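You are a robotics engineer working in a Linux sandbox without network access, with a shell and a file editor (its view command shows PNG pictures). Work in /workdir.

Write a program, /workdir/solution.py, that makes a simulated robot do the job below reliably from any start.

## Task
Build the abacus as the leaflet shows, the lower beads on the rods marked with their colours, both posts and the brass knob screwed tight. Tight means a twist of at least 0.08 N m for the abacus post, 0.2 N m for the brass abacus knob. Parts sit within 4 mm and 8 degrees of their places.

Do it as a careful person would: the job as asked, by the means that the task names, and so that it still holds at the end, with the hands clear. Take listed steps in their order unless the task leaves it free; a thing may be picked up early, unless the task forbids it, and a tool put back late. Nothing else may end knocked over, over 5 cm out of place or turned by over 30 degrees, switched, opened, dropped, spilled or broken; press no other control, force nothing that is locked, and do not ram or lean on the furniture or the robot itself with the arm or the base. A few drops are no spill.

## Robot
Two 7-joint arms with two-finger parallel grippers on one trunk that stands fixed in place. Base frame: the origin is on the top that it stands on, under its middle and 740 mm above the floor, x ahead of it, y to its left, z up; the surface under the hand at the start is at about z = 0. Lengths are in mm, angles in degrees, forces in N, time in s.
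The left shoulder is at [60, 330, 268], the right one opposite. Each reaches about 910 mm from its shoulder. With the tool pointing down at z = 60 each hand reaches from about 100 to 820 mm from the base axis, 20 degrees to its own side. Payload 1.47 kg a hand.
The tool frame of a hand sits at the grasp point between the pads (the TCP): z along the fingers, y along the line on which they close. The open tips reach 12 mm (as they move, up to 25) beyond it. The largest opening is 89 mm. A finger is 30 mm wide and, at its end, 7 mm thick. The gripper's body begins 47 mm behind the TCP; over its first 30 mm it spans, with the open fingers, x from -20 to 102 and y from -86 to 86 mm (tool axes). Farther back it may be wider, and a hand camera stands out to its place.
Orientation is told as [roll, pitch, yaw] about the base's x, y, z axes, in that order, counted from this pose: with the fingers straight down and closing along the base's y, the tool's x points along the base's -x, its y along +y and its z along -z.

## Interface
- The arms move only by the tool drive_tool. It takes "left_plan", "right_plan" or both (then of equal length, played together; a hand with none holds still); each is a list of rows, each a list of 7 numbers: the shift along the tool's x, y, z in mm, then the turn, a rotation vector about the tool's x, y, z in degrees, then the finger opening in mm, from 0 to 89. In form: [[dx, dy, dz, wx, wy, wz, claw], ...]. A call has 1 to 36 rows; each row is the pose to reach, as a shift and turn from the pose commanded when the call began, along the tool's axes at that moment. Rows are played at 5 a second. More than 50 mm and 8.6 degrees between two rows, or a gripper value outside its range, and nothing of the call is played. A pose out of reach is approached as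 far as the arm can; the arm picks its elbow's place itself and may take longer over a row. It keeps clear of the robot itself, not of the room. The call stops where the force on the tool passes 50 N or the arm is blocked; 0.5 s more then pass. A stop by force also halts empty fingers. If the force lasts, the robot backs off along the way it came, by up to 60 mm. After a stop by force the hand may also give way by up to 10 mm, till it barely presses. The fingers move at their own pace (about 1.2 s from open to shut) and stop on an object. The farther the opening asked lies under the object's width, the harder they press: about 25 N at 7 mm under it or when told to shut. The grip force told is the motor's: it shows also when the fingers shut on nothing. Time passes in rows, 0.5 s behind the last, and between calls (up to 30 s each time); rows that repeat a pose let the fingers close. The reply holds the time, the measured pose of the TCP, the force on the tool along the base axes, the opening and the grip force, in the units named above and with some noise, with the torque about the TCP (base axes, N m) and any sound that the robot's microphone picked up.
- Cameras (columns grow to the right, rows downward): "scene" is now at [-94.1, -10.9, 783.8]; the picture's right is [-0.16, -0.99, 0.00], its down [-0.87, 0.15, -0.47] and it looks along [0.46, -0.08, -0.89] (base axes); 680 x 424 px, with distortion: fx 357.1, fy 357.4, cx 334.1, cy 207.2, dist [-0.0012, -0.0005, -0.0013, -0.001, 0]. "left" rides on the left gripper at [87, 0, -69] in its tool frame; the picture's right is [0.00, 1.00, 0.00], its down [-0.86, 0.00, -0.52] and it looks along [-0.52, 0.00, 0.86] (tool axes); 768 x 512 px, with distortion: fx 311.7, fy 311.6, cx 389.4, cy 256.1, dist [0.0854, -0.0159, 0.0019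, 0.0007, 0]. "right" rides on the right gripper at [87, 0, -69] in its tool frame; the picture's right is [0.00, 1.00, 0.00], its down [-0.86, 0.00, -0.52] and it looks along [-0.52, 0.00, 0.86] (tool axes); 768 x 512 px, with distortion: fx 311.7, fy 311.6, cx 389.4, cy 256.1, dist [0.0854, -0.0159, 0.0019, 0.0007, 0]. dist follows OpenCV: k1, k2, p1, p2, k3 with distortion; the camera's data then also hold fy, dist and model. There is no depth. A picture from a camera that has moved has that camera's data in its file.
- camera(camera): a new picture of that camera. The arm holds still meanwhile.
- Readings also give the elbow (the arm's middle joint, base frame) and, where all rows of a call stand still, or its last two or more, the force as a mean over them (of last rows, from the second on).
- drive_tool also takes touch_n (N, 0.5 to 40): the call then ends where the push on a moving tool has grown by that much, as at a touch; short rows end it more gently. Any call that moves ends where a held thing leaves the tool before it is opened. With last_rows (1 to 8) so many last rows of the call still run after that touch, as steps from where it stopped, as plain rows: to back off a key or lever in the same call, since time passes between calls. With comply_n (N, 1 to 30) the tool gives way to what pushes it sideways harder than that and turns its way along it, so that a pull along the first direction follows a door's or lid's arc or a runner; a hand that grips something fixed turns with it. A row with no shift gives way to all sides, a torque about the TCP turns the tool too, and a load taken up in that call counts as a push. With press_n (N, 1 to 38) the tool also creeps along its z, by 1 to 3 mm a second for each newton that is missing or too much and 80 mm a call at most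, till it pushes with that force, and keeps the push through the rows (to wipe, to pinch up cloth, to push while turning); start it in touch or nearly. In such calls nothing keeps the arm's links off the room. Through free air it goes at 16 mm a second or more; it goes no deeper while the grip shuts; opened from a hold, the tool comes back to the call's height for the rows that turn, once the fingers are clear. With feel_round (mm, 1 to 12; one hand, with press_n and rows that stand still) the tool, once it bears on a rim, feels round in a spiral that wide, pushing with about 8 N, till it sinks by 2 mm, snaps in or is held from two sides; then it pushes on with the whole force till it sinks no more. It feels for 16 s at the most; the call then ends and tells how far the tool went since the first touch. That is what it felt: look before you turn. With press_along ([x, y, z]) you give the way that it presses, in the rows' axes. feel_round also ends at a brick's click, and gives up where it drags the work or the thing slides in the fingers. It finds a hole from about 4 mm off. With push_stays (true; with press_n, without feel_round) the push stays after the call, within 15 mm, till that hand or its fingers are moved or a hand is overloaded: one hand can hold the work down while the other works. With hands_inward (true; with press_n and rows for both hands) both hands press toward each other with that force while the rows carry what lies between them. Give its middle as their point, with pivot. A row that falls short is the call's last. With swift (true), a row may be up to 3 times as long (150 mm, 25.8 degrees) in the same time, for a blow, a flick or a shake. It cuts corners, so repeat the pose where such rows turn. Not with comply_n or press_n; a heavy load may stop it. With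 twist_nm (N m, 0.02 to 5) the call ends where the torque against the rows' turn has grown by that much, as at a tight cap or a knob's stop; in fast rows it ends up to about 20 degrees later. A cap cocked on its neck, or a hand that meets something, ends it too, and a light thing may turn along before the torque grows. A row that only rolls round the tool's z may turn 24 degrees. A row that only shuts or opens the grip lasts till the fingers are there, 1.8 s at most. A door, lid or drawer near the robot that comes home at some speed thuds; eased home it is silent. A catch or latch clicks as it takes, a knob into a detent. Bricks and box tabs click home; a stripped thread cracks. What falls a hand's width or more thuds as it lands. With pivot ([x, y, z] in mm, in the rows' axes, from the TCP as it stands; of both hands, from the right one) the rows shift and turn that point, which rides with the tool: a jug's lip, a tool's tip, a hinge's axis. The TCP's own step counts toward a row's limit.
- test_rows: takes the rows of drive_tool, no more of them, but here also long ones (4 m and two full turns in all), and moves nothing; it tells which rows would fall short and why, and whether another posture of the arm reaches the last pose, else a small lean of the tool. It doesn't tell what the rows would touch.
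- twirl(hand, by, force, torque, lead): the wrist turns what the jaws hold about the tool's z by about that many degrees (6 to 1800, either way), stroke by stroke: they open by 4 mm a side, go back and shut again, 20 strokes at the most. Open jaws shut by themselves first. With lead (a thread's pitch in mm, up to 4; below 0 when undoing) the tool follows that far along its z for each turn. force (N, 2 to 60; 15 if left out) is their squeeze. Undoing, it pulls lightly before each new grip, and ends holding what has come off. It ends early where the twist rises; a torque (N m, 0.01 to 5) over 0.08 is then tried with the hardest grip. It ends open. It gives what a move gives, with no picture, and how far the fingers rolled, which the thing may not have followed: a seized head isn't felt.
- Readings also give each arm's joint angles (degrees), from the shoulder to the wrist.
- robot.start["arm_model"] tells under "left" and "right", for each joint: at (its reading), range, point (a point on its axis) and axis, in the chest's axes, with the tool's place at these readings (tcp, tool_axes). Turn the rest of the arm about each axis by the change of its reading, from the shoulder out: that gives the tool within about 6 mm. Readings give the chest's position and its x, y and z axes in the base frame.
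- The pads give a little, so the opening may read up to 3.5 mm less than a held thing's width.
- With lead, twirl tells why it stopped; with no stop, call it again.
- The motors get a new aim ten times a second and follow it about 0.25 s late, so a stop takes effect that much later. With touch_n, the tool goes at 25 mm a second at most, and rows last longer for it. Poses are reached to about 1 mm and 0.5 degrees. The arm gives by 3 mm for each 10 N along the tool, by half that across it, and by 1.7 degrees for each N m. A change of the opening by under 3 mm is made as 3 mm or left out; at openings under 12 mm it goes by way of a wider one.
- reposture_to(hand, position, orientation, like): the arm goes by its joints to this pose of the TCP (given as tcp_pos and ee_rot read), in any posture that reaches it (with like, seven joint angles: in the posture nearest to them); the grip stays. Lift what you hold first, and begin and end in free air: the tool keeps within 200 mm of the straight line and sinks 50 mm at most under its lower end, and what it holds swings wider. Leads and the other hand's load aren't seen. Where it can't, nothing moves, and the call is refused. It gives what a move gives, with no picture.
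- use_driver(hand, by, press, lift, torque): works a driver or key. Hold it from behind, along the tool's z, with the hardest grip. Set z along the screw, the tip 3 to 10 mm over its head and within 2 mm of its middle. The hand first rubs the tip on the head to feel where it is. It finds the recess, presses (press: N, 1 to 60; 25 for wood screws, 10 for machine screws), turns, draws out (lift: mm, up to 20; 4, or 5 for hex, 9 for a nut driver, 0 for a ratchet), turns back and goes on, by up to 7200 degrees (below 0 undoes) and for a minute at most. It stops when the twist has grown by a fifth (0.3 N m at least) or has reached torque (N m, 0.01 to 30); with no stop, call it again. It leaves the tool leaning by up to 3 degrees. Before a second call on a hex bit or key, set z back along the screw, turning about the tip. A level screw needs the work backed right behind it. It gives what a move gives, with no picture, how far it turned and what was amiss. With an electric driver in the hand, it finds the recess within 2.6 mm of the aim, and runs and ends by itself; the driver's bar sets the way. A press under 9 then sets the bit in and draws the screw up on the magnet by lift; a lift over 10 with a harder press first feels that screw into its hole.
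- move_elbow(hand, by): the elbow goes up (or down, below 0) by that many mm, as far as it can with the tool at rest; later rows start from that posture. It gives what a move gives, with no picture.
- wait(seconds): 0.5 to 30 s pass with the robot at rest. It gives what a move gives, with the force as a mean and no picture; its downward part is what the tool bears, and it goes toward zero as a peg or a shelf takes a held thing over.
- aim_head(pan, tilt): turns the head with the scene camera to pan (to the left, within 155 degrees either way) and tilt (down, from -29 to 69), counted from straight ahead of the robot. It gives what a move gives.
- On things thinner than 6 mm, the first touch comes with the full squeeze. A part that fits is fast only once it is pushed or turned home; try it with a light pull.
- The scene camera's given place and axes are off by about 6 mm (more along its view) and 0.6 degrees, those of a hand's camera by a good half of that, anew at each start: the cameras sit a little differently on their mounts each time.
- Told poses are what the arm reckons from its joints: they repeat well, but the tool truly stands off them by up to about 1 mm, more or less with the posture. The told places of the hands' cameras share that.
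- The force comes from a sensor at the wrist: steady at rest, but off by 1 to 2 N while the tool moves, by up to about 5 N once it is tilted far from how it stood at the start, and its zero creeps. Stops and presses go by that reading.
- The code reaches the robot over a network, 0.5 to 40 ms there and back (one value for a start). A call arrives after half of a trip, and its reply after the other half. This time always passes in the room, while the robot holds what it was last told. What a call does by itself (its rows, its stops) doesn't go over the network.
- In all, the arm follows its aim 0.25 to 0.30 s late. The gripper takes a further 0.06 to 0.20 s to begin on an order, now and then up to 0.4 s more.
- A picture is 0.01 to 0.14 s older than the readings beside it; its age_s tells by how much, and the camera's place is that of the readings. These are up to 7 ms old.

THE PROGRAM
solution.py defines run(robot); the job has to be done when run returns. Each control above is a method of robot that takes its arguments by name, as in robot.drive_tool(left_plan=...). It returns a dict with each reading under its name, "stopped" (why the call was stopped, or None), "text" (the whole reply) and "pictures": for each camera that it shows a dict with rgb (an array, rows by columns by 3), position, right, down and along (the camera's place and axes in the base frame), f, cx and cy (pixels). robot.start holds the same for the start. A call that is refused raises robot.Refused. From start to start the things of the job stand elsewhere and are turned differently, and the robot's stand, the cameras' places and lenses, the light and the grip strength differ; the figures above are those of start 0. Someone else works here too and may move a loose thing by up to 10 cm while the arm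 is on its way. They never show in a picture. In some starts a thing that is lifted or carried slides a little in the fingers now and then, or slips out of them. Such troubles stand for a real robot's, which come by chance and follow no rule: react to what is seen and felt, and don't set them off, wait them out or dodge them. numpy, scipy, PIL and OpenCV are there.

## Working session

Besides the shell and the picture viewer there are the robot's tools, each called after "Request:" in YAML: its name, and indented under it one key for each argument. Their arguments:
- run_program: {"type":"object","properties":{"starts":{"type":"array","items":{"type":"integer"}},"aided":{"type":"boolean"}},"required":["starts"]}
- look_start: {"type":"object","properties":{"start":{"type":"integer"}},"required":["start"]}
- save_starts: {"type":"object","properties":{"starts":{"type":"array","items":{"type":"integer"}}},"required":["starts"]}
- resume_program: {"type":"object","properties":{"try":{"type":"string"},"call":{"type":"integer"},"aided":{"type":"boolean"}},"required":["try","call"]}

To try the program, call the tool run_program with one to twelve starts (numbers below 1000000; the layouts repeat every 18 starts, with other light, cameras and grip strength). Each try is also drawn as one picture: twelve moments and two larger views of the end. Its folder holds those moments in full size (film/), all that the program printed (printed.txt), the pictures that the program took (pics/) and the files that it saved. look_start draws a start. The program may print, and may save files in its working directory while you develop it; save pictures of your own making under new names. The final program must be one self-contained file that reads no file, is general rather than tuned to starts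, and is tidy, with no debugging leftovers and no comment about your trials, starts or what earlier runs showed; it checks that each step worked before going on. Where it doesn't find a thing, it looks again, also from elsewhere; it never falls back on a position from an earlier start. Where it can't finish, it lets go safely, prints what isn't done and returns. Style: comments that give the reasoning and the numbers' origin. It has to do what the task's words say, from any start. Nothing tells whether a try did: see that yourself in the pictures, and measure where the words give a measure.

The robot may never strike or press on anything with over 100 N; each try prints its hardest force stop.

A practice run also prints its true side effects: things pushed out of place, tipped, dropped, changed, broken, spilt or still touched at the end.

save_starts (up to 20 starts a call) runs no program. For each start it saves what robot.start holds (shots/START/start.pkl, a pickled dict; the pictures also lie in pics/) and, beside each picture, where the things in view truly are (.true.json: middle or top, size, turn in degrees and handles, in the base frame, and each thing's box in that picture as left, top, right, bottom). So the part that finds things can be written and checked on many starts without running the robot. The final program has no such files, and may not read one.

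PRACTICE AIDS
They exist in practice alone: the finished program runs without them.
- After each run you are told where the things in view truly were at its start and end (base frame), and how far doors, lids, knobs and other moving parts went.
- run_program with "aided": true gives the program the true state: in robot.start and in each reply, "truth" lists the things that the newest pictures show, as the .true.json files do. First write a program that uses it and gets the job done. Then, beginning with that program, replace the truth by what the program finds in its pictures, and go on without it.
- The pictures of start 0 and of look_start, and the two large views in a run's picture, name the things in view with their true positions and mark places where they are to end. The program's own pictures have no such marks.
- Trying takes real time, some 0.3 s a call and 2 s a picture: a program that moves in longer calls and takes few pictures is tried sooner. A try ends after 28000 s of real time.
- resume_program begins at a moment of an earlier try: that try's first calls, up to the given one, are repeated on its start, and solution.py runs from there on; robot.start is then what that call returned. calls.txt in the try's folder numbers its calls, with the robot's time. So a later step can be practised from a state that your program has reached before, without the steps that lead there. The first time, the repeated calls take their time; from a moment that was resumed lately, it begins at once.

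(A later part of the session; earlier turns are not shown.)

```bash
cd /workdir; ls; wc -l src/*; cat mk.sh; cat src/a_geom.py src/b_vision.py
```

```text
dev
mk.sh
pics
runs
shots
solution.py
src
start0
tmp
  146 src/a_geom.py
  106 src/b2_parts.py
  184 src/b_vision.py
  185 src/c2_bench.py
  119 src/c_arm.py
  225 src/d_hand.py
  423 src/e_job.py
 1388 total
#!/bin/bash
# mk.sh dev | final
cd /workdir
cat src/a_geom.py src/b_vision.py src/b2_parts.py src/c_arm.py > solution.py; echo >> solution.py; echo >> solution.py
cat src/c2_bench.py src/d_hand.py src/e_job.py >> solution.py
[ "$1" = dev ] && cat dev/logwrap.py $2 >> solution.py
python3 -c "import ast;ast.parse(open('solution.py').read())"; wc -l solution.py
"""Builds the toy abacus: two posts, twelve lower beads, the beam, three red beads, the rail, the knob.

Every part is found in a survey, measured from close by, gripped, measured again in the fingers
against the base, lowered with a touch guard and looked at once it is in place.  Units: mm, degrees, N.
"""
import contextlib
import copy
import functools
import itertools
from collections import namedtuple

import cv2
import numpy as np
from scipy.spatial.transform import Rotation

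# ---------------------------------------------------------------------------------- geometry

DOWN = np.diag([-1., 1., -1.])      # the tool's axes at orientation [0, 0, 0]
UP = np.array([0., 0., 1.])


def rot(x=0., y=0., z=0.):
    return Rotation.from_rotvec([x, y, z], degrees=True).as_matrix()


def orthonormal(m):
    u, _, v = np.linalg.svd(np.array(m, float))
    return u @ v


def norm(v):
    return np.linalg.norm(v, axis=-1)


def ramp(x, lo, hi):
    """0 at lo, 1 at hi, linear between."""
    return np.clip((x - lo) / (hi - lo), 0, 1)


class Pose:
    """A place p and axes R (columns).  pose @ pose composes, pose(points) transforms."""

    def __init__(self, p=(0, 0, 0), R=np.eye(3)):
        self.p, self.R = np.array(p, float), R

    def __matmul__(self, other):
        return Pose(self(other.p), self.R @ other.R)

    def __call__(self, points):
        return np.asarray(points, float) @ self.R.T + self.p

    def inv(self):
        return Pose(-self.R.T @ self.p, self.R.T)

    def moved(self, shift):
        return Pose(self.p + shift, self.R)

    def nudged(self, step):
        """Shifted and turned by six numbers in its own axes."""
        return self @ Pose(step[:3], rot(*step[3:]))

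    def step_to(self, other):
        """The six numbers that nudge this pose into the other."""
        way = self.inv() @ other
        return np.r_[way.p, Rotation.from_matrix(way.R).as_rotvec(degrees=True)]

    def near(self, other, distance, angle):
        step = self.step_to(other)
        return norm(step[:3]) < distance and norm(step[3:]) < angle

    def carry(self, balls):
        """Transforms balls, given as rows of x, y, z and radius."""
        return np.c_[self(balls[:, :3]), balls[:, 3]]

    @property
    def yaw(self):
        return np.degrees(np.arctan2(self.R[1, 0], self.R[0, 0]))


def flat(x, y, yaw=0., z=0.):
    return Pose([x, y, z], rot(z=yaw))


def block(length, width, z0, z1, x=0., y=0., corner=0.):
    """An upright prism over a rectangle with round corners: pose, half sizes, corner radius."""
    return Pose([x, y, (z0 + z1) / 2]), np.array([length, width, z1 - z0]) / 2, corner


def drum(diameter, z0, z1, x=0., y=0.):
    return block(diameter, diameter, z0, z1, x, y, diameter / 2)


def corners(prism):
    pose, half, r = prism
    a = np.radians(np.arange(7.5, 360, 15))
    way = np.stack([np.cos(a), np.sin(a)], 1)
    xy = np.sign(way) * (half[:2] - r) + r * way
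    return pose(np.vstack([np.c_[xy, np.full(len(a), z)] for z in (-half[2], half[2])]))


def balls_round(prisms):
    """A row of balls along each prism's longest side that about encloses it."""
    rows = []
    for pose, half, corner in prisms:
        long = half.argmax()
        radius = half[:2].max() + 1.5 if corner else norm(np.delete(half, long)) + 1
        end = max(half[long] - radius / 2, 0) if half[long] > radius else 0
        centres = np.outer(np.linspace(-end, end, int(2 * end / max(radius, 10)) + 1), np.eye(3)[long])
        rows.append(pose.carry(np.c_[centres, np.full(len(centres), radius)]))
    return np.vstack(rows)


def rim_distance(xy, half, r):
    """Signed distance to a rectangle with round corners."""
    d = np.abs(xy) - half + np.asarray(r)[..., None]
    return norm(np.maximum(d, 0)) + np.minimum(d.max(-1), 0) - r


class Solids:
    """Prisms to keep clear of, each with the margin that it asks for."""

    def __init__(self, items=()):
        self.items = list(items)

    def add(self, pose, prisms, margin):
        self.items += [(pose @ own, half, r, margin) for own, half, r in prisms]
        return self

    def distance(self, points):
        """Distance of each point to the nearest prism, less its margin."""
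        points = np.asarray(points, np.float32)
        best = np.full(points.shape[:-1], 1e3, np.float32)
        for pose, half, r, margin in self.items:
            local = np.abs((points - pose.p.astype(np.float32)) @ pose.R.astype(np.float32))
            near = (local < half + margin + 120).all(-1)     # no ball of the robot is this large
            if near.any():
                local = local[near]
                d = np.stack([rim_distance(local[:, :2], half[:2], r), local[:, 2] - half[2]], -1)
                d = norm(np.maximum(d, 0)) + np.minimum(d.max(-1), 0) - margin
                best[near] = np.minimum(best[near], d)
        return best

    def hide(self, eye, point):
        """Whether the line of sight from the eye to the point meets a prism."""
        return self.distance(np.linspace(point, eye, int(norm(eye - point) / 4) + 2)).min() < 0

# ------------------------------------------------------------------------------------ vision

# The hand's camera in the tool's axes (columns: the picture's right, down and along).
MOUNT = Pose([87, 0, -69], np.array([[0, -.855, -.5186], [1, 0, 0], [0, -.5186, .855]]))
# Every layout of the stand leaves at least this much of the table before the robot.
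NEAR_TABLE = flat(330, 0), np.array([330., 400.])


class View:
    """A picture with its lens and place, and maps of how much each pixel looks like each material."""

    def __init__(self, picture, table, robot, pose=None, error=12.):
        """robot: balls that hide the room.  error: how far the camera may stand off its told place."""
        self.focal = np.array([picture['f'], picture.get('fy', picture['f'])])
        self.middle = np.array([picture['cx'], picture['cy']])
        self.dist = np.array(picture.get('dist', np.zeros(5)), float)
        self.pose = pose or Pose(picture['position'], orthonormal([picture[k] for k in ('right', 'down', 'along')]).T)
        self.error = error
        self.soft = cv2.GaussianBlur(picture['rgb'].astype(np.float32), (0, 0), .7)
        height, width = self.soft.shape[:2]
        self.grid = np.stack(np.meshgrid(np.arange(1.5, width, 4), np.arange(1.5, height, 4)), -1)
        self.free = self.uncovered(robot)
        self.cover = np.full((height, width), -1e3, np.float32)     # what lies below this height is hidden
        self.tones = self.grade(self.table_colour(*table))

    def uncovered(self, balls):
        """A map that is 0 where one of the balls (x, y, z, radius) is in the way, else 1."""
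        centres, radii = (balls[:, :3] - self.pose.p).astype(np.float32), balls[:, 3].astype(np.float32)
        along = self.rays(self.grid).astype(np.float32) @ centres.T
        covered = ((along > 0) & ((centres ** 2).sum(1) - along ** 2 < radii ** 2)).any(-1)
        return cv2.resize(1 - covered.astype(np.float32), self.soft.shape[1::-1])

    def behind(self, parts):
        """The same view, knowing that these parts (kind, pose) hide what lies lower than they do."""
        view = copy.copy(self)
        for kind, pose in parts:
            for points in (pose(corners(prism)) for prism in SHAPES[kind].prisms):
                hull = cv2.convexHull(self.project(points).astype(np.int32))
                layer = cv2.fillConvexPoly(np.full_like(self.cover, -1e3), hull, points[:, 2].min() + 2)
                view.cover = np.maximum(view.cover, cv2.dilate(layer, np.ones((7, 7), np.uint8)))
        return view

    def table_colour(self, pose, half):
        rays = self.rays(self.grid)
        ground = self.pose.p + rays * (self.pose.p[2] / np.maximum(-rays[..., 2:], 1e-3))
        wood = self.sample(self.soft, self.grid)
        on_table = (np.abs(pose.inv()(ground)[..., :2]) < half).all(-1) & (self.sample(self.free, self.grid) > .9)
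        warm = (wood[..., 0] > 1.25 * wood[..., 2]) & (wood.sum(-1) > 120)
        if (on_table & warm).sum() > 200:
            warm &= on_table
        return np.median(wood[warm], 0) if warm.any() else np.float32([160, 130, 85])

    def grade(self, wood):
        """The light's colour and the exposure drop out when a pixel is compared with the table."""
        red, green, blue = cv2.split(np.log((self.soft + 8) / (wood + 8)))
        light = (red + green) / 2
        u = red - green
        v = blue - green - .16 * light      # the table's shadows are yellower by this slope
        tones = {'red': ramp(u, .35, .7),
                 'green': ramp(u, -.2, -.45) * ramp(v, .45, .25),
                 'blue': ramp(v, .45, .75) * ramp(u, -.15, -.35)}
        plain = 1 - np.maximum(np.maximum(tones['red'], tones['green']), tones['blue'])
        tones['yellow'] = ramp(v, -.1, -.28) * ramp(light, -1.6, -1.1) * plain
        tones['white'] = ramp(v, .08, .2) * ramp(light, -.55, -.25) * plain
        tones['dark'] = ramp(v - light, .8, 1.3) * plain
        tones['bright'] = 1 - tones['dark']
        tones['dim'] = ramp(light, -.3, -1.)
        tones['black'] = np.maximum(tones['dark'], ramp(v, .14, .26) * plain)   # gloss turns it grey
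        tones['table'] = np.clip(plain - tones['yellow'] - tones['white'] - tones['dark'], 0, 1)
        tones['top'] = tones['table'] * ramp(light, -.9, -.2)       # the panelling is darker wood
        return tones

    def rays(self, pixels):
        lens = np.array([[self.focal[0], 0, self.middle[0]], [0, self.focal[1], self.middle[1]], [0, 0, 1]])
        xy = cv2.undistortPoints(pixels.reshape(-1, 1, 2), lens, self.dist).reshape(pixels.shape)
        rays = np.concatenate([xy, np.ones_like(xy[..., :1])], -1) @ self.pose.R.T
        return rays / norm(rays)[..., None]

    def project(self, points, camera=None):
        """Pixels of points; what lies behind or far aside lands outside the picture."""
        q = (camera or self.pose).inv()(points)
        depth = np.maximum(q[..., 2], 1)
        x, y = q[..., 0] / depth, q[..., 1] / depth
        r = np.minimum(x * x + y * y, 3.5)
        k1, k2, p1, p2, k3 = self.dist
        gain = 1 + r * (k1 + r * (k2 + r * k3))
        return np.stack([x * gain + 2 * p1 * x * y + p2 * (r + 2 * x * x),
                         y * gain + 2 * p2 * x * y + p1 * (r + 2 * y * y)], -1).clip(-9, 9) * self.focal + self.middle

    @staticmethod
    def sample(image, pixels):
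        return cv2.remap(image, np.atleast_3d(pixels).astype(np.float32), None, cv2.INTER_LINEAR)

    def outline(self, vertices, pose):
        """Points (in the part's axes) round the outline of a convex piece, their pixels and outward normals."""
        q = (self.pose.inv() @ pose)(vertices)
        if q[:, 2].min() < 15:
            return np.zeros((0, 3)), np.zeros((0, 2)), np.zeros((0, 2))
        plane = q[:, :2] / q[:, 2:] * self.focal
        hull = cv2.convexHull(plane.astype(np.float32), returnPoints=False)[:, 0]
        after = np.roll(hull, -1)
        side = plane[after] - plane[hull]
        ends = np.cumsum(norm(side))
        at = np.arange(1, ends[-1], np.clip(ends[-1] / 40, 1.5, 5))
        k = np.searchsorted(ends, at)
        share = 1 - (ends[k] - at) / norm(side)[k]
        points = vertices[hull[k]] + share[:, None] * (vertices[after[k]] - vertices[hull[k]])
        return points, self.project(pose(points)), side[k][:, ::-1] * [1, -1] / norm(side)[k, None]

    def edges(self, pixels, normals, tone, reach):
        """Where, along each normal, the material ends: offsets in pixels, and their weights."""
        steps = np.arange(-reach - 2, reach + 2.1, .5)
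        at = pixels[:, None] + steps[:, None] * normals[:, None]
        # The colour's slope places an edge without bias; the tone, if given, says which edge is meant.
        colour = self.sample(self.soft, at)
        score = norm(colour[:, 5:-3] - colour[:, 3:-5]) * (1 - .4 * (steps[4:-4] / reach) ** 2)
        gate = np.ones_like(score)
        if tone:
            material = self.sample(self.tones[tone], at)
            gate = ramp(material[:, :-8] - material[:, 8:], .1, .55)
        score *= gate
        each, k = np.arange(len(score)), score[:, 1:-1].argmax(1) + 1
        a, b, c = (score[each, k + j] for j in (-1, 0, 1))
        peak = (b >= a) & (b >= c) & (b > 3)
        offsets = steps[4 + k] + .25 * peak * (c - a) / np.maximum(2 * b - a - c, 1e-6)
        return offsets, peak * gate[each, k] * np.minimum(b / 10, 1)

    def shows(self, pixels, heights):
        return (self.sample(self.free, pixels[None])[0] > .99) & (self.sample(self.cover, pixels[None])[0] < heights)


def fit(pieces, pose, views, free, reach=6, mount=None):
    """Lays a part's outlines on the edges in the views.

    pieces: (vertices, tone) of convex pieces.  free: how far the pose may be off, along and about
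    its own axes (0: fixed).  mount: the same for the camera, where that is to be calibrated too.
    Returns the pose, the share of the visible outline that found its edge, and the camera's correction.
    """
    spread = np.r_[free, np.zeros(6) if mount is None else mount]
    active = np.flatnonzero(spread)
    told = [view.pose for view in views]
    x, support = np.zeros(12), 0.
    for radius in (reach, max(reach / 2, 2.5), 2.5, 2):
        marks, visible, total = [], 0, 0
        for view, camera in zip(views, told):
            view.pose = camera.nudged(x[6:])
            part, found = pose.nudged(x[:6]), []
            for vertices, tone in pieces:
                points, pixels, normals = view.outline(vertices, part)
                total += len(points)
                if len(points):
                    offsets, weights = view.edges(pixels, normals, tone, radius)
                    seen = view.shows(pixels, part(points)[:, 2] + 1)
                    visible += seen.sum()
                    found.append(np.c_[points, normals, (pixels * normals).sum(1) + offsets, weights][seen & (weights > 0)])
            view.pose = camera
            marks.append(np.vstack(found + [np.zeros((0, 7))]))
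        weights = np.concatenate([m[:, 6] for m in marks])
        if len(weights) < 8:
            return pose, 0., np.zeros(6)

        def misses(x):
            part = pose.nudged(x[:6])
            return np.concatenate([(view.project(part(m[:, :3]), camera.nudged(x[6:])) * m[:, 3:5]).sum(1) - m[:, 5]
                                   for view, camera, m in zip(views, told, marks)])

        miss = misses(x)
        if len(active):
            J = np.stack([(misses(x + .02 * np.eye(12)[k]) - miss) / .02 for k in active], 1)
            step = np.zeros(len(active))
            for scale in (radius, radius / 2, radius / 4, radius / 4):      # stray edges fade out step by step
                w = weights / (1 + ((miss + J @ step) / scale) ** 2) ** 2
                step = -np.linalg.solve(J.T * w @ J + np.diag(spread[active] ** -2),
                                        J.T * w @ miss + x[active] / spread[active] ** 2)
            x[active] += step
            miss = miss + J @ step
        support = weights[np.abs(miss) < 1.2].sum() / max(visible, total / 2)
    return pose.nudged(x[:6]), support, x[6:]


def best_fit(pieces, starts, views, free, reach):
    """The pose and support of the best of the fits from several starts."""
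    return max((fit(pieces, start, views, free, reach)[:2] for start in starts), key=lambda pair: pair[1])
```

```bash
cd /workdir; cat src/b2_parts.py src/c_arm.py src/c2_bench.py
```

```text
def scan(view, tone, stencil, centre, span, cell, yaws=(0,), least=.4):
    """Places on the table where a footprint is filled with a tone and its surroundings are not.

    stencil: length, width and corner radius of the footprint, and the heights at which it is looked for.
    Returns (score, pose) pairs, the best first.
    """
    length, width, corner, heights = stencil
    half = np.array([length, width]) / 2
    pad = int((norm(half - corner) + corner) / cell) + 7
    xs, ys = (c + cell * np.arange(-int(s / cell) - pad, int(s / cell) + pad + 1) for c, s in zip(centre, span))
    ground = np.stack(np.meshgrid(xs, ys, [0.], indexing='ij'), -1)[:, :, 0]
    shown = view.free * view.tones[tone]
    filled = np.mean([view.sample(shown, view.project(ground + z * UP)) for z in heights], 0)
    if filled.max() < least:
        return []
    around = cell * np.stack(np.meshgrid(*[np.arange(-pad, pad + 1)] * 2, indexing='ij'), -1)
    scores = []
    for yaw in yaws:
        d = rim_distance(around @ rot(z=yaw)[:2, :2], half, corner)
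        inside, outside = d < -2.5, (d > 2 * cell) & (d < 5 * cell)
        kernel = (inside / inside.sum() - outside / outside.sum()).astype(np.float32)
        scores.append(cv2.filter2D(filled, -1, kernel)[pad:-pad, pad:-pad])
    best, turn = np.max(scores, 0), np.argmax(scores, 0)
    size = 2 * int(max(width, 30) / 2 / cell) + 1
    peaks = np.argwhere((best > least) & (best == cv2.dilate(best, np.ones((size, size), np.uint8))))
    found = [(float(best[i, j]), flat(xs[i + pad], ys[j + pad], yaws[turn[i, j]])) for i, j in peaks]
    return sorted(found, key=lambda pair: -pair[0])


# ------------------------------------------------------------------------------------- parts
# All sizes were measured in calibrated pictures.  A part's axes sit at the middle of its
# underside, x along its length.

def lathe(*profile, x=0.):
    """Vertices of a turned piece from (diameter, height) pairs."""
    return np.vstack([corners(drum(d, z, z, x))[:24] for d, z in profile])


def rings(*profile, x=0.):
    """Creases and rims as pieces without a tone, from (diameter, height) pairs."""
    return [(lathe(ring, x=x), None) for ring in profile]


class Shape(namedtuple('Shape', 'prisms silhouette lines tone stencil width hold')):
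    """prisms: its bulk.  silhouette, lines: the pieces for a first and for a final fit.
    tone, stencil: what scan looks for.  width: what the fingers close on.
    hold: height of the TCP over its underside when it is gripped.
    """

    def fit(self, pose, views, free, reach):
        """The silhouette draws the part in; shadow and gloss blur it, so rims and holes have the last word."""
        caught = fit(self.silhouette, pose, views, free, reach)[0]
        starts = [caught, pose]
        if self.stencil[0] > self.stencil[1] and free[1] > 3:       # a bar's shadow can pass for one of its sides
            starts += [caught @ flat(0, y) for y in (-3, 3, -6, 6)] + [fit(self.lines, pose, views, free, reach)[0]]
        return best_fit(self.lines, starts, views, free, 3)


RODS, POST_HOLES = (-44, 0, 44), (-81, 81)
ROD_TIPS = (192, 206, 192)
STRIP_TOP, BEAM_SEAT, RAIL_SEAT, KNOB_SEAT = 32, 130, 180, 194
POST_SEAT = 21          # underside of a post's stud when it is screwed home
POST_IN_STAND = 9
BEAD_HEIGHT = 20
LOW_HOLD = 26.5         # the finger tips then clear the table by 2 mm
COLOURS = ('green', 'yellow', 'blue', 'red')
BARS = ('beam', 'rail')


def bar(width, height, tone, holes):
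    prism = block(190, width, 0, height)
    lines = [(corners(prism), None)] + [ring for x, d in holes for ring in rings((d, height), x=x)]
    return Shape([prism], [(corners(prism), tone)], lines, tone, (190, width, 0, [height - 4]), width, LOW_HOLD)


def bead(colour):
    silhouette = [(lathe((18, 0), (36, 6), (36, 14), (18, 20)), colour)]
    return Shape([drum(36, 0, 20)], silhouette, silhouette + rings((36, 14), (18, 20), (10.3, 20)),
                 colour, (36, 36, 18, [10]), 36, LOW_HOLD)


KNOB_WALL = [(lathe((27.4, 4), (27.4, 16)), 'yellow')]
POST_SHAFT = [(lathe((16, 11), (16, 109)), 'dim'), (lathe((10, 109), (10, 159)), 'dim')]
SHAPES = {colour: bead(colour) for colour in COLOURS}
SHAPES['beam'] = bar(26, 12, 'white', [(x, 7) for x in RODS] + [(x, 11) for x in POST_HOLES])
SHAPES['rail'] = bar(30, 14, 'dark', [(x, 7) for x in RODS + POST_HOLES])
SHAPES['knob'] = Shape([drum(28, 0, 16)], KNOB_WALL, KNOB_WALL + rings((27.4, 16)),
                       'yellow', (27, 27, 13.5, [10]), 27.5, LOW_HOLD)
SHAPES['post'] = Shape([drum(6, 0, 11), drum(16, 11, 109), drum(10, 109, 170)], POST_SHAFT, POST_SHAFT,
                       'dark', (16, 16, 8, range(25, 165, 18)), 10, 159)

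LABELS = [block(34.4, 20.4, 16.2, 16.2, x, -29) for x in RODS]
PLATE_PIECES = [(corners(block(219, 89, 0, 14.3, corner=12)), 'black')] + [(corners(x), 'bright') for x in LABELS]
# Rods and holes are faint, so they only refine a fit; the rods reach up close to the camera.
ROD_PIECES = ([(lathe((6.1, STRIP_TOP), (6.1, 185.5), (1.5, 192), x=x), None) for x in RODS[::2]]
              + [(lathe((6, STRIP_TOP), (6, 204), (4, 206)), None)]
              + [(lathe((7.1, STRIP_TOP), x=x), None) for x in POST_HOLES])
BASE_PRISMS = ([block(220, 90, 0, 16, corner=12), block(190, 30, 16, STRIP_TOP)]
               + [drum(6, STRIP_TOP, tip, x) for x, tip in zip(RODS, ROD_TIPS)])

TABLE_HALF = np.array([440., 650.])
# The leaflet is an A3 sheet that leans back by 30 degrees from its lower edge.
LEAFLET = (Pose([74, 0, 129], rot(y=30)), np.array([.5, 210, 148.5]), 0.)
ON_TABLE = [8, 8, 0, 0, 0, 6]       # a part that lies flat may only shift and turn

# -------------------------------------------------------------------------------------- arms

# Balls (x ahead, y inward, z up from the shoulder, radius) round the links of the upright arm,
# by the joint that they follow.  The link lengths are those of arm_model, the girths from pictures.
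LINK_BALLS = {
    1: [(0, 0, 0, 62), (0, 62, 0, 62), (0, 68, 70, 55), (0, 60, 135, 58), (0, 0, 140, 58), (0, 0, 210, 52)],
    2: [(52, 40, 293, 62), (52, -40, 293, 62)],
    3: [(-25, 0, 380, 58), (-25, 0, 450, 52), (-25, 0, 520, 52), (-25, 0, 580, 52)],
    5: [(-25, 25, 635, 50), (-25, -25, 635, 50), (-101, 0, 625, 48), (-101, 0, 670, 44)],
}
UPPER_ARM = 8           # so many of these balls belong to the upper arm

# Balls in the tool's axes round the gripper's body, the box on its back, its camera and its flange.
HAND_BALLS = np.array(
    [(x, y, -61, 15) for x in (-13, 13) for y in (-38, -13, 13, 38)]
    + [(0, y, z, r) for y in (-22, 22) for z, r in ((-80, 33), (-108, 36), (-135, 39))]
    + [(-42, y, z, 17) for y in (-8, 8) for z in (-93, -112)]
    + [(92, 0, -68, 21), (92, 0, -92, 22), (60, 0, -115, 18), (0, 0, -175, 52)], float)

# The head's mast: foot, neck, plate, and the pole that leans back from the plate.
MAST = [drum(96, 0, 55), drum(70, 55, 100), block(184, 56, 98, 112, x=-18),
        (Pose([-66, 0, 462], rot(y=-8.1)), np.array([22., 22., 362.]), 0.)]
COLUMN = [drum(128, 0, 16), drum(108, 0, 268), block(50, 50, 10, 70, x=-70)]
TRUNK_MARGIN = 3

PARK = np.array([0., -10, 0, 35, 0, 40, 0])         # upright, out of the other arm's way
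LOOKOUT = np.array([0., -25, 0, 85, 0, 120, 0])     # the hand points down from 550 above the table


def tip_reach(gap):
    """How far the finger tips stand beyond the TCP: 25 when nearly shut, 12 when wide open."""
    return 25 - 13 * (max(gap - 20, 0) / 69) ** 2


def hand_balls(gap):
    """Balls round the hand at this opening: thin tips, pads, the flaring linkage, then the body."""
    tip, y, knuckle = tip_reach(gap), gap / 2, 40 + .37 * gap
    finger = [(x, y + 3.6, tip - z, 3.7) for x in np.linspace(-11.5, 11.5, 5) for z in (3.7, 9)]
    finger += [(x, y + 6.5, tip - z, 7) for x in (-9, 0, 9) for z in (17, 26, 35, 44)]
    finger += [(0, *at, 15) for at in np.linspace((y + 14, tip - 50), (knuckle, -50), 3)]
    return np.vstack([finger, np.array(finger) * [1, -1, 1, 1], HAND_BALLS])


class Chain:
    """The kinematics of one arm, for many postures at once."""

    def __init__(self, model, chest):
        self.limits = np.array(model['range'], float)
        self.points = np.array(model['point']) + chest
        self.axes = np.array(model['axis']) / norm(model['axis'])[:, None]
        self.tool = Pose(np.array(model['tcp']) + chest, orthonormal(model['tool_axes']).T)
        # Restate the model for the posture with all joints at zero.
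        Rs, ts = self.links(-np.array(model['at'], float))
        self.points = np.einsum('jab,jb->ja', Rs[0], self.points) + ts[0]
        self.axes = np.einsum('jab,jb->ja', Rs[0], self.axes)
        self.tool = Pose(ts[0, 6], Rs[0, 6]) @ self.tool
        self.shoulder = self.points[1]
        inward = np.array([1, -np.sign(self.shoulder[1]), 1])
        self.joint_of = np.array([j for j, balls in LINK_BALLS.items() for _ in balls])
        balls = np.vstack(list(LINK_BALLS.values())).astype(float)
        self.centres, self.radii = self.shoulder + balls[:, :3] * inward, balls[:, 3]

    def links(self, q):
        q = np.atleast_2d(q)
        R, t, Rs, ts = np.tile(np.eye(3), (len(q), 1, 1)), np.zeros((len(q), 3)), [], []
        for j in range(7):
            hinge = R @ self.points[j] + t
            R = R @ Rotation.from_rotvec(np.radians(q[:, j, None]) * self.axes[j]).as_matrix()
            t = hinge - R @ self.points[j]
            Rs.append(R)
            ts.append(t)
        return np.stack(Rs, 1), np.stack(ts, 1)

    def tool_at(self, q):
        Rs, ts = self.links(q)
        return Rs[:, 6] @ self.tool.p + ts[:, 6], Rs[:, 6] @ self.tool.R

    def balls(self, q, on_tool):
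        """Centres (postures x balls x 3) and radii of the links' balls, then of those on the tool."""
        Rs, ts = self.links(q)
        arm = np.einsum('nkab,kb->nka', Rs[:, self.joint_of], self.centres) + ts[:, self.joint_of]
        hand = np.einsum('nab,kb->nka', Rs[:, 6], self.tool(on_tool[:, :3])) + ts[:, 6, None]
        return np.hstack([arm, hand]), np.r_[self.radii, on_tool[:, 3]]

    def solve(self, poses, seed=None, swivel=0.):
        """Joint angles for the poses, and which of them are reached within the joints' ranges.

        From a seed all joints move as little as they can, as the robot's own do on a straight line.
        Without one the third is held, so that the elbow stands above the line to the hand or swivelled.
        """
        p, R = np.array([x.p for x in poses]), np.array([x.R for x in poses])
        if seed is None:
            wrist = p - 247 * R[:, :, 2] - self.shoulder
            q = np.tile([0., 10, swivel, 110, 0, 60, 0], (len(p), 1))
            q[:, 0] = np.degrees(np.arctan2(wrist[:, 1], wrist[:, 0])) * self.axes[0, 2] - swivel
            left = self.tool_at(q)[1].transpose(0, 2, 1) @ R
            q[:, 6] = np.degrees(np.arctan2(left[:, 1, 0], left[:, 0, 0])) * self.axes[6, 2]
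        else:
            q = np.array(np.broadcast_to(seed, (len(p), 7)))
        for _ in range(25):     # damped least squares; 300 mm weigh as much as a radian
            Rs, ts = self.links(q)
            tcp = Rs[:, 6] @ self.tool.p + ts[:, 6]
            turn = Rotation.from_matrix(R @ (Rs[:, 6] @ self.tool.R).transpose(0, 2, 1)).as_rotvec()
            error = np.hstack([(p - tcp) / 300, turn])
            if np.abs(error).max() < 1e-4:
                break
            axes = np.einsum('njab,jb->nja', Rs, self.axes)
            levers = tcp[:, None] - np.einsum('njab,jb->nja', Rs, self.points) - ts
            J = np.concatenate([np.cross(axes, levers) / 300, axes], 2)
            J[:, 2] *= seed is not None
            step = (J @ np.linalg.solve(J.transpose(0, 2, 1) @ J + 2e-3 * np.eye(6), error[..., None]))[..., 0]
            q += np.degrees(step / np.maximum(1, np.abs(step).max(1, keepdims=True) / .5))
        if seed is None:
            q[:, ::2] = (q[:, ::2] + 180) % 360 - 180
        # Near the last joint's stops the arm starts to swing its elbow aside, and a nearly
        # straight elbow leaves no room for corrections.
        spare = np.minimum(q - self.limits[:, 0], self.limits[:, 1] - q)
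        return q, (np.abs(error).max(1) < 2e-3) & (spare > [5, 5, 5, 3, 5, 5, 18]).all(1) & (q[:, 3] > 30)

# ------------------------------------------------------------------------- what stands where

class Part:
    def __init__(self, kind, pose, error=1., evidence=0.):
        self.kind, self.shape, self.pose = kind, SHAPES[kind], pose
        self.error, self.evidence = error, evidence
        self.refused = []       # tool poses from which the robot would not grip it

    def is_like(self, other):
        """Whether one could be taken for the other: gloss turns the black rail as white as the beam."""
        return self.shape.tone == other.shape.tone or {self.kind, other.kind} == set(BARS)


def find_sheet(views, sheet, tone, xs, ys, band):
    """The place of a large flat rectangle, by the tone just inside and just outside its rim."""
    own, half, _ = sheet
    a = np.arange(0, 2 * np.pi, .1)
    way = np.zeros((len(a), 3))
    way[:, half > 1] = np.clip(1.5 * np.stack([np.cos(a), np.sin(a)], 1), -1, 1)
    grid = np.stack(np.meshgrid(xs, ys, [0.]), -1).reshape(-1, 1, 3)
    score = 0
    for view in views:
        inner, outer = (view.project(grid + own(way * (half + k * band))) for k in (-1, 1))
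        contrast = view.sample(view.tones[tone], inner) - view.sample(view.tones[tone], outer)
        score = score + (contrast * view.sample(view.free, inner) * view.sample(view.free, outer)).mean(1)
    if score.max() < .15 * len(views):
        return None
    return fit([(corners(sheet), tone)], Pose(grid[score.argmax(), 0]), views, [20, 20, 0, 0, 0, 2], 8)[0]


class Bench:
    """The room and the parts, as last seen."""

    def __init__(self, shoulders):
        self.shoulders = shoulders
        self.table = NEAR_TABLE
        self.leaflet = self.base = self.stand = None
        self.loose = []         # parts on the table or in the stand
        self.built = []         # (kind, pose in the base's axes) of what is mounted

    def find_room(self, views):
        top = find_sheet(views, block(*2 * TABLE_HALF, 0, 0), 'top',
                         np.arange(100, 520, 12), np.arange(-400, 400, 12), 25)
        if top is not None:
            self.table = top, TABLE_HALF
        self.leaflet = find_sheet(views, LEAFLET, 'white', np.arange(300, 800, 8), np.arange(-500, 500, 8), 12)
        return top is not None

    def trunk(self, margin):
        solids = Solids().add(Pose(), MAST, margin)
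        for shoulder in self.shoulders:
            solids.add(flat(*shoulder[:2]), COLUMN, margin)
        return solids

    def furniture(self, margin):
        solids = Solids()
        if self.leaflet is not None:
            own, half, _ = LEAFLET      # thickened backward, to take in its rear flap
            solids.add(self.leaflet, [(own @ Pose([50, 0, 0]), half + [50, 0, 0], 0.)], margin + 6)
        if self.stand is not None:
            solids.add(self.stand, [block(112, 42, 0, 20)], margin / 3)
        return solids

    def walls(self):
        """The panelling stands close behind the table; at the sides there is a gap of about 100."""
        if self.table is NEAR_TABLE:
            return Solids()
        pose, (x, y) = self.table
        return Solids().add(pose, [block(400, 4000, -50, 2000, x=x + 200)]
                            + [block(4000, 400, -50, 2000, y=side * (y + 285)) for side in (-1, 1)], 10)

    def abacus(self, margin):
        solids = Solids()
        if self.base is not None:
            solids.add(self.base, BASE_PRISMS, margin)
            for kind, seat in self.built:
                solids.add(self.base @ seat, SHAPES[kind].prisms, margin)
        return solids

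    def obstacles(self, but=None, wide=0.):
        """All that the arm must clear in the room; wide adds to the margins of what is tall."""
        solids = Solids(self.furniture(8 + wide).items + self.walls().items + self.abacus(3 + wide).items)
        for part in self.loose:
            if part is not but:
                solids.add(part.pose, part.shape.prisms, 1 + min(part.error, 4) + wide * (part.kind == 'post'))
        return solids

    def extent(self):
        return self.table[0].p[:2], self.table[1]

    def on_table(self, point, inset=0.):
        pose, half = self.table
        return (np.abs(pose.inv()(point)[..., :2]) < half - inset).all(-1)

    def fit_base(self, view, pose, reach):
        """The base's pose from one view, starting nearby, and how well that view bears it out."""
        view = view.behind((kind, pose @ seat) for kind, seat in self.built)
        caught, support, _ = fit(PLATE_PIECES, pose, [view], ON_TABLE, reach)
        bars = [(seat(vertices), None) for kind, seat in self.built if kind in BARS for vertices, _ in SHAPES[kind].lines]
        pose, whole = best_fit(PLATE_PIECES + ROD_PIECES + bars, (caught, pose), [view], ON_TABLE, 3)
        if self.base is None:       # only the labels tell its ends apart
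            return pose, (support + fit(PLATE_PIECES[1:], pose, [view], np.zeros(6), 2)[1]) / 2
        return pose, max(support, whole)

    def find_base(self, view):
        """Follows the base in a view, or searches the table for it; returns whether it was seen."""
        best = self.fit_base(view, self.base, 9) if self.base else (None, 0.)
        if best[1] < .6:
            for _, pose in scan(view, 'black', (220, 90, 12, [12]), *self.extent(), 6, range(0, 180, 9), .2)[:3]:
                if self.on_table(pose.p) and self.trunk(0).distance(pose.p[None])[0] > 30:
                    for shift, turn in itertools.product((0, -9, 9), (0, 180)):
                        start = pose @ flat(shift, 0, turn)
                        if best[1] < .8 and (self.base is None or self.base.near(start, 200, 90)):
                            best = max(best, self.fit_base(view, start, 9), key=lambda pair: pair[1])
        if best[1] > .45:
            self.base = best[0]
        return best[1] > .45

    def label_colours(self, views):
        """Which colour is marked before each rod."""
        spots = np.stack(np.meshgrid(np.linspace(-15, 15, 7), np.linspace(-8, 8, 5), [0.]), -1).reshape(-1, 3)

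        def shown(label, colour):
            return sum(v.sample(v.tones[colour], v.project((self.base @ label[0])(spots))[None]).mean() for v in views)
        return max(itertools.permutations(COLOURS[:3]), key=lambda order: sum(map(shown, LABELS, order)))

    def detect(self, view, kinds, centre, span, target=None):
        """The loose parts in a view, from a coarse scan that an outline fit then has to bear out."""
        screens = Solids(self.trunk(0).items + self.furniture(0).items + self.abacus(2).items[:2]
                         + self.abacus(2).items[len(BASE_PRISMS):])
        found = []
        for kind in kinds:
            shape = SHAPES[kind]
            long = kind in BARS
            starts = scan(view, shape.tone, shape.stencil, centre, span, 4.5 if long else 3,
                          range(0, 180, 6) if long else (0,), .3)[:10]
            if target is not None and target.kind == kind:      # gloss may hide it from the scan
                starts.append((.75, flat(*target.pose.p[:2], target.pose.yaw)))
            for score, pose in starts:
                middle = pose.p + np.mean(shape.stencil[3]) * UP
                way = middle - view.pose.p
                steep = -way[2] / norm(way)
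                if steep < .33 or not self.on_table(pose.p, 10) or screens.hide(view.pose.p, middle):
                    continue
                scale = norm(way) / view.focal[0]       # mm per pixel
                pose, support = shape.fit(pose.moved(POST_IN_STAND * UP * (kind == 'post')), [view],
                                          ON_TABLE[:5] + [6 * long], max(3, (14 if kind == 'post' else 7) / scale))
                if support > .5 and support + score > (1.35 if long else 1.15):
                    found.append(Part(kind, pose, view.error + scale / steep, support + score - 1))
        # One thing can pass for several of its tone; the best supported reading explains the others.
        parts = []
        for part in sorted(found, key=lambda part: -part.evidence):
            rivals = Solids()
            for other in parts:
                if other.is_like(part):
                    rivals.add(other.pose, other.shape.prisms, 1)
            if not rivals.hide(view.pose.p, part.pose.p + np.mean(part.shape.stencil[3]) * UP):
                parts.append(part)
        return parts

    def observe(self, view, kinds, around=None, target=None):
        """Brings the loose parts up to date from a view; returns those that it shows."""
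        shown = []
        for part in self.detect(view, kinds, *(self.extent() if around is None else (around[:2], (190, 190))), target):
            old = min((x for x in self.loose if x not in shown and x.is_like(part)),
                      key=lambda x: norm(x.pose.p - part.pose.p), default=None)
            apart = norm(old.pose.p - part.pose.p) if old else np.inf
            if old is None or apart > 14 + part.error + old.error:
                self.loose.append(part)
                shown.append(part)
                continue
            if part.error < 1.3 * old.error or apart > 2 * (part.error + old.error):
                old.kind, old.shape, old.pose, old.error = part.kind, part.shape, part.pose, part.error
            old.evidence += part.evidence
            shown.append(old)
        # A part is gone where its place shows bare table.
        for part in [x for x in self.loose if x not in shown and view.error < 6]:
            spots = np.array([(x, y, z) for x in (-5, 0, 5) for y in (-5, 0, 5) for z in part.shape.stencil[3]])
            bare = view.free * view.tones['table'] * (view.cover < 0)
            if view.sample(bare, view.project(part.pose(spots))[None]).mean() > .75:
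                self.loose.remove(part)
        for a, b in itertools.combinations([part.pose.p for part in self.loose if part.kind == 'post'], 2):
            if abs(norm(a - b) - 60) < 8:       # the stand's holes are 60 apart
                self.stand = flat(*(a + b)[:2] / 2, np.degrees(np.arctan2(*(a - b)[1::-1])))
        return shown
```

```bash
cd /workdir; cat src/d_hand.py
```

```text
# ------------------------------------------------------------------------------------ moving

class Setback(Exception):
    """A step did not go as planned; the job looks again and repeats it."""


# A way in along the tool's z.  goal: the tool's pose at its end.  q: the posture there.
# length: how far back the way is clear.
Approach = namedtuple('Approach', 'cost hand goal q length')


def backed(pose, length):
    return pose @ Pose(-length * UP)


class Hand:
    """One arm with its gripper and its camera."""

    def __init__(self, rig, side, chain):
        self.rig, self.side, self.chain = rig, side, chain
        self.mount, self.error = MOUNT, 6.      # the camera's place on the tool and its uncertainty
        self.claw = 89.                         # the opening asked for
        self.held = None                        # a Part whose pose is in the tool's axes
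        self.origin = None                      # where that part was taken from
        self.exit = None                        # where the way that it came in by begins

    def reading(self, name):
        return np.array(self.rig.readings[f'{self.side}_{name}'])

    @property
    def pose(self):
        turn = Rotation.from_euler('xyz', self.reading('ee_rot'), degrees=True)
        return Pose(self.reading('tcp_pos'), turn.as_matrix() @ DOWN)

    @property
    def q(self):
        return self.reading('joint angles')

    @property
    def other(self):
        return next(hand for hand in self.rig.hands if hand is not self)

    def roll(self, q):
        """The last joint's angle, counted about the tool's z."""
        return q[6] * self.chain.axes[6, 2]

    def holds(self):
        """The pads give, so the opening reads up to 3.5 less than the part's width."""
        return self.held is not None and -4.5 < self.reading('finger_gap') - self.held.shape.width < 2.5

    def load(self):
        return self.held.pose.carry(balls_round(self.held.shape.prisms)) if self.held else np.zeros((0, 4))

    def past_load(self, view):
        return view.behind([(self.held.kind, self.pose @ self.held.pose)])

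    def balls(self):
        """Balls round the links and the hand as they stand; the fingers' come before the body's."""
        centres, radii = self.chain.balls(self.q, np.zeros((0, 4)))
        return np.vstack([np.c_[centres[0], radii], self.pose.carry(hand_balls(self.reading('finger_gap')))])

    def clearance(self, q, on_tool, room, alone=False):
        """For each posture, the least distance to the room and the robot; below 0 also under the table.

        alone: the other arm is taken as parked.
        """
        centres, radii = self.chain.balls(q, on_tool)
        (others,), girths = self.other.chain.balls(PARK if alone else self.other.q, HAND_BALLS)
        body = self.rig.bench.trunk(TRUNK_MARGIN)
        body.add(Pose(), [drum(2 * r, z - r, z + r, x, y) for (x, y, z), r in zip(others, girths) if r > 30], 12)
        upper, outer = slice(UPPER_ARM), slice(UPPER_ARM + 2, None)
        own = norm(centres[:, outer, None] - centres[:, None, upper]) - radii[upper] - 5
        robot = (np.minimum(own.min(2), body.distance(centres[:, outer])) - radii[outer]).min(1)
        gaps = np.minimum((room.distance(centres) - radii).min(1), robot)
        floor = (centres[..., 2] - radii * np.where(radii > 10, 1.2, 1))[:, :len(radii) - len(self.load())].min(1)
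        return np.where(floor < 0, np.minimum(floor, gaps), gaps)

    def approaches(self, goals, costs, on_tool, room, least=60, longest=240, swivels=(0,)):
        """The ways in to those of the goals that can be reached; roomy, long and near ones cost less."""
        q, alive = (np.concatenate(x) for x in zip(*(self.chain.solve(goals, swivel=x) for x in swivels)))
        goals = list(goals) * len(swivels)
        costs = (np.add.outer(np.abs(swivels) / 6, costs).ravel() + .08 * np.abs(q - self.q).max(1)
                 + 20 * ramp(np.abs(q[:, 5]), 20, 5))       # a straight wrist has to spin for small moves
        back, cramped, lengths = q.copy(), np.zeros(len(q)), np.zeros(len(q))
        for length in range(0, longest + 1, 30):
            k = np.flatnonzero(alive)
            if not len(k):
                break
            before = back[k]
            back[k], reached = self.chain.solve([backed(goals[i], length) for i in k], before)
            gaps = self.clearance(back[k], on_tool, room, alone=True)
            alive[k] = reached & (gaps > 0) & (np.abs(back[k] - before).max(1) < 25)
            cramped[k] = np.maximum(cramped[k], alive[k] * 1.5 * (12 - gaps))
            alive[np.argsort(np.where(alive, costs + cramped, np.inf))[80:]] = False
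            lengths[alive] = length
        costs += cramped + .06 * (longest - lengths)
        return [Approach(costs[i], self, goals[i], q[i], lengths[i]) for i in np.flatnonzero(lengths >= least)]

    def rows(self, poses, step):
        """Rows through the poses.  They count from the measured pose, which takes out the arm's lag."""
        rows, last = [], np.zeros(6)
        for pose in poses:
            move = self.pose.step_to(pose)
            count = int(max(norm((move - last)[:3]) / step, norm((move - last)[3:]) / 8)) + 1
            rows += [[*row.tolist(), float(self.claw)] for row in np.linspace(last, move, count + 1)[1:]]
            last = move
        return {f'{self.side}_plan': rows}

    def line(self, *poses, step=45.):
        stopped = self.rig.call('drive_tool', **self.rows(poses, step))
        if stopped:
            raise Setback(stopped)

    def feel(self, *poses, step, touch=5):
        """A slow move that ends at a touch; the force reads up to 2 N off while the tool moves."""
        return self.rig.call('drive_tool', **self.rows(poses, step), touch_n=touch)

    def roll_to(self, angle):
        rolls = np.linspace(0, angle - self.roll(self.q), 18)[1:]
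        if self.rig.call('drive_tool', **{f'{self.side}_plan': [[0, 0, 0, 0, 0, x, self.claw] for x in rolls.tolist()]}):
            raise Setback('the wrist does not roll freely')

    def set_claw(self, claw):
        self.claw = claw
        self.rig.call('drive_tool', **{f'{self.side}_plan': [[0, 0, 0, 0, 0, 0, float(claw)]]})

    def leave(self):
        """Backs out along the tool's z, gently at first."""
        if self.exit is not None:
            length = -self.pose.inv()(self.exit.p)[2]
            if length > 5:
                self.line(*[backed(self.pose, x) for x in (8, 26, length) if x <= length])
            self.exit = None

    def go(self, pose, seed, but=None):
        """To a pose, in the posture like the seed: straight where that is short and clear."""
        if self.pose.near(pose, 1.5, 1):
            return
        q = self.chain.solve([pose], seed)[0][0]
        if np.abs(q - self.q).max() < 60:
            start, step = self.pose, self.pose.step_to(pose)
            path, reached = self.chain.solve([start.nudged(step * k) for k in np.linspace(0, 1, 13)[1:]], self.q)
            if reached.all() and self.clearance(path, self.bulk(), self.rig.bench.obstacles(but)).min() > -2:
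                return self.line(pose)
        self.travel(q, pose)

    def first_clear(self, poses, seed, but=None):
        """The first of the poses that the arm reaches from the seed's posture with room to spare."""
        q, reached = self.chain.solve(poses, seed)
        usable = reached & (self.clearance(q, self.bulk(), self.rig.bench.obstacles(but)) > 8)
        return poses[usable.argmax()] if usable.any() else None

    def bulk(self):
        return np.vstack([hand_balls(float(self.reading('finger_gap'))), self.load()])

    def route(self, goal, barred):
        """The shortest chain of postures to the goal whose legs, straight in the joints, are clear."""
        room = self.rig.bench.obstacles(wide=15).add(Pose(), [block(4000, 4000, 0, 25)], 10)
        stops = [self.q, goal]
        for end in (self.q, goal):
            (p,), (R,) = self.chain.tool_at(end)
            raised, reached = self.chain.solve([Pose(p + rise * UP, R) for rise in (130, 260)], end)
            stops += [*raised[reached], np.r_[end[0], LOOKOUT[1:6], end[6]], np.r_[0, LOOKOUT[1:6], end[6]],
                      np.r_[end[0], 0, 0, 80, 0, 100, end[6]]]
        bulk = self.bulk()
        # An end that lies within a margin may only be left or entered, not passed along.
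        tight = np.minimum(self.clearance(np.array(stops), bulk, room), 0) * (np.arange(len(stops)) < 2)

        @functools.cache
        def clear(a, b):
            share = np.linspace(0, 1, int(np.abs(stops[b] - stops[a])[:6].max() / 2.5) + 14)
            need = np.interp(share, [0, .1, .4, .6, .9, 1], [tight[a], tight[a], 0, 0, tight[b], tight[b]]) - 2
            return (not any(np.abs(np.r_[stops[a], stops[b]] - leg).max() < 5 for leg in barred)
                    and (self.clearance(stops[a] + np.outer(share, stops[b] - stops[a]), bulk, room) > need).all())

        routes = [(0, *vias, 1) for n in range(4) for vias in itertools.permutations(range(2, len(stops)), n)]
        for route in sorted(routes, key=lambda r: sum(np.abs(stops[a] - stops[b]).max() + 30 for a, b in zip(r, r[1:]))):
            if all(clear(*leg) for leg in zip(route, route[1:])):
                return [stops[k] for k in route[1:]]
        raise Setback(f'no clear way for the {self.side} arm')

    def travel(self, goal, pose=None):
        """To a posture; the pose, if given, makes up for the error of the arm's model."""
        self.leave()
        barred = []
        while pose is not None or np.abs(goal - self.q).max() > 12:
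            try:
                for q in self.route(goal, barred):
                    aim = pose if pose and q is goal else Pose(*(x[0] for x in self.chain.tool_at(q)))
                    turn = Rotation.from_matrix(aim.R @ DOWN).as_euler('xyz', degrees=True)
                    stopped = self.rig.call('reposture_to', hand=self.side, position=aim.p.tolist(),
                                            orientation=turn.tolist(), like=q.tolist())
                    if stopped:
                        raise Setback(stopped)
                return
            except self.rig.robot.Refused as refusal:
                barred.append(np.r_[self.q, q])
                if len(barred) > 6:
                    raise Setback(str(refusal))


class Rig:
    """The robot with its newest readings, and what it knows of the bench."""

    def __init__(self, robot):
        self.robot, self.readings = robot, robot.start
        chest = np.array(robot.start['chest position'])
        self.hands = [Hand(self, side, Chain(robot.start['arm_model'][side], chest)) for side in ('left', 'right')]
        self.bench = Bench([hand.chain.shoulder for hand in self.hands])

    def call(self, control, **arguments):
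        """Runs a control; returns why it stopped early, if it did."""
        self.readings = getattr(self.robot, control)(**arguments)
        return self.readings['stopped']

    def picture(self, hand=None):
        """A view from a hand's camera, else from the head's."""
        self.call('wait', seconds=.5)       # a picture is older than the readings, so all must be at rest
        name = hand.side if hand else 'scene'
        picture = self.robot.camera(camera=name)['pictures'][name]
        if hand is None:
            return View(picture, self.bench.table, np.vstack([x.balls() for x in self.hands]))
        robot = np.vstack([hand.other.balls(), hand.balls()[:-len(HAND_BALLS)]]) + [0, 0, 0, 1.5]
        return View(picture, self.bench.table, robot, hand.pose @ hand.mount, hand.error)
```

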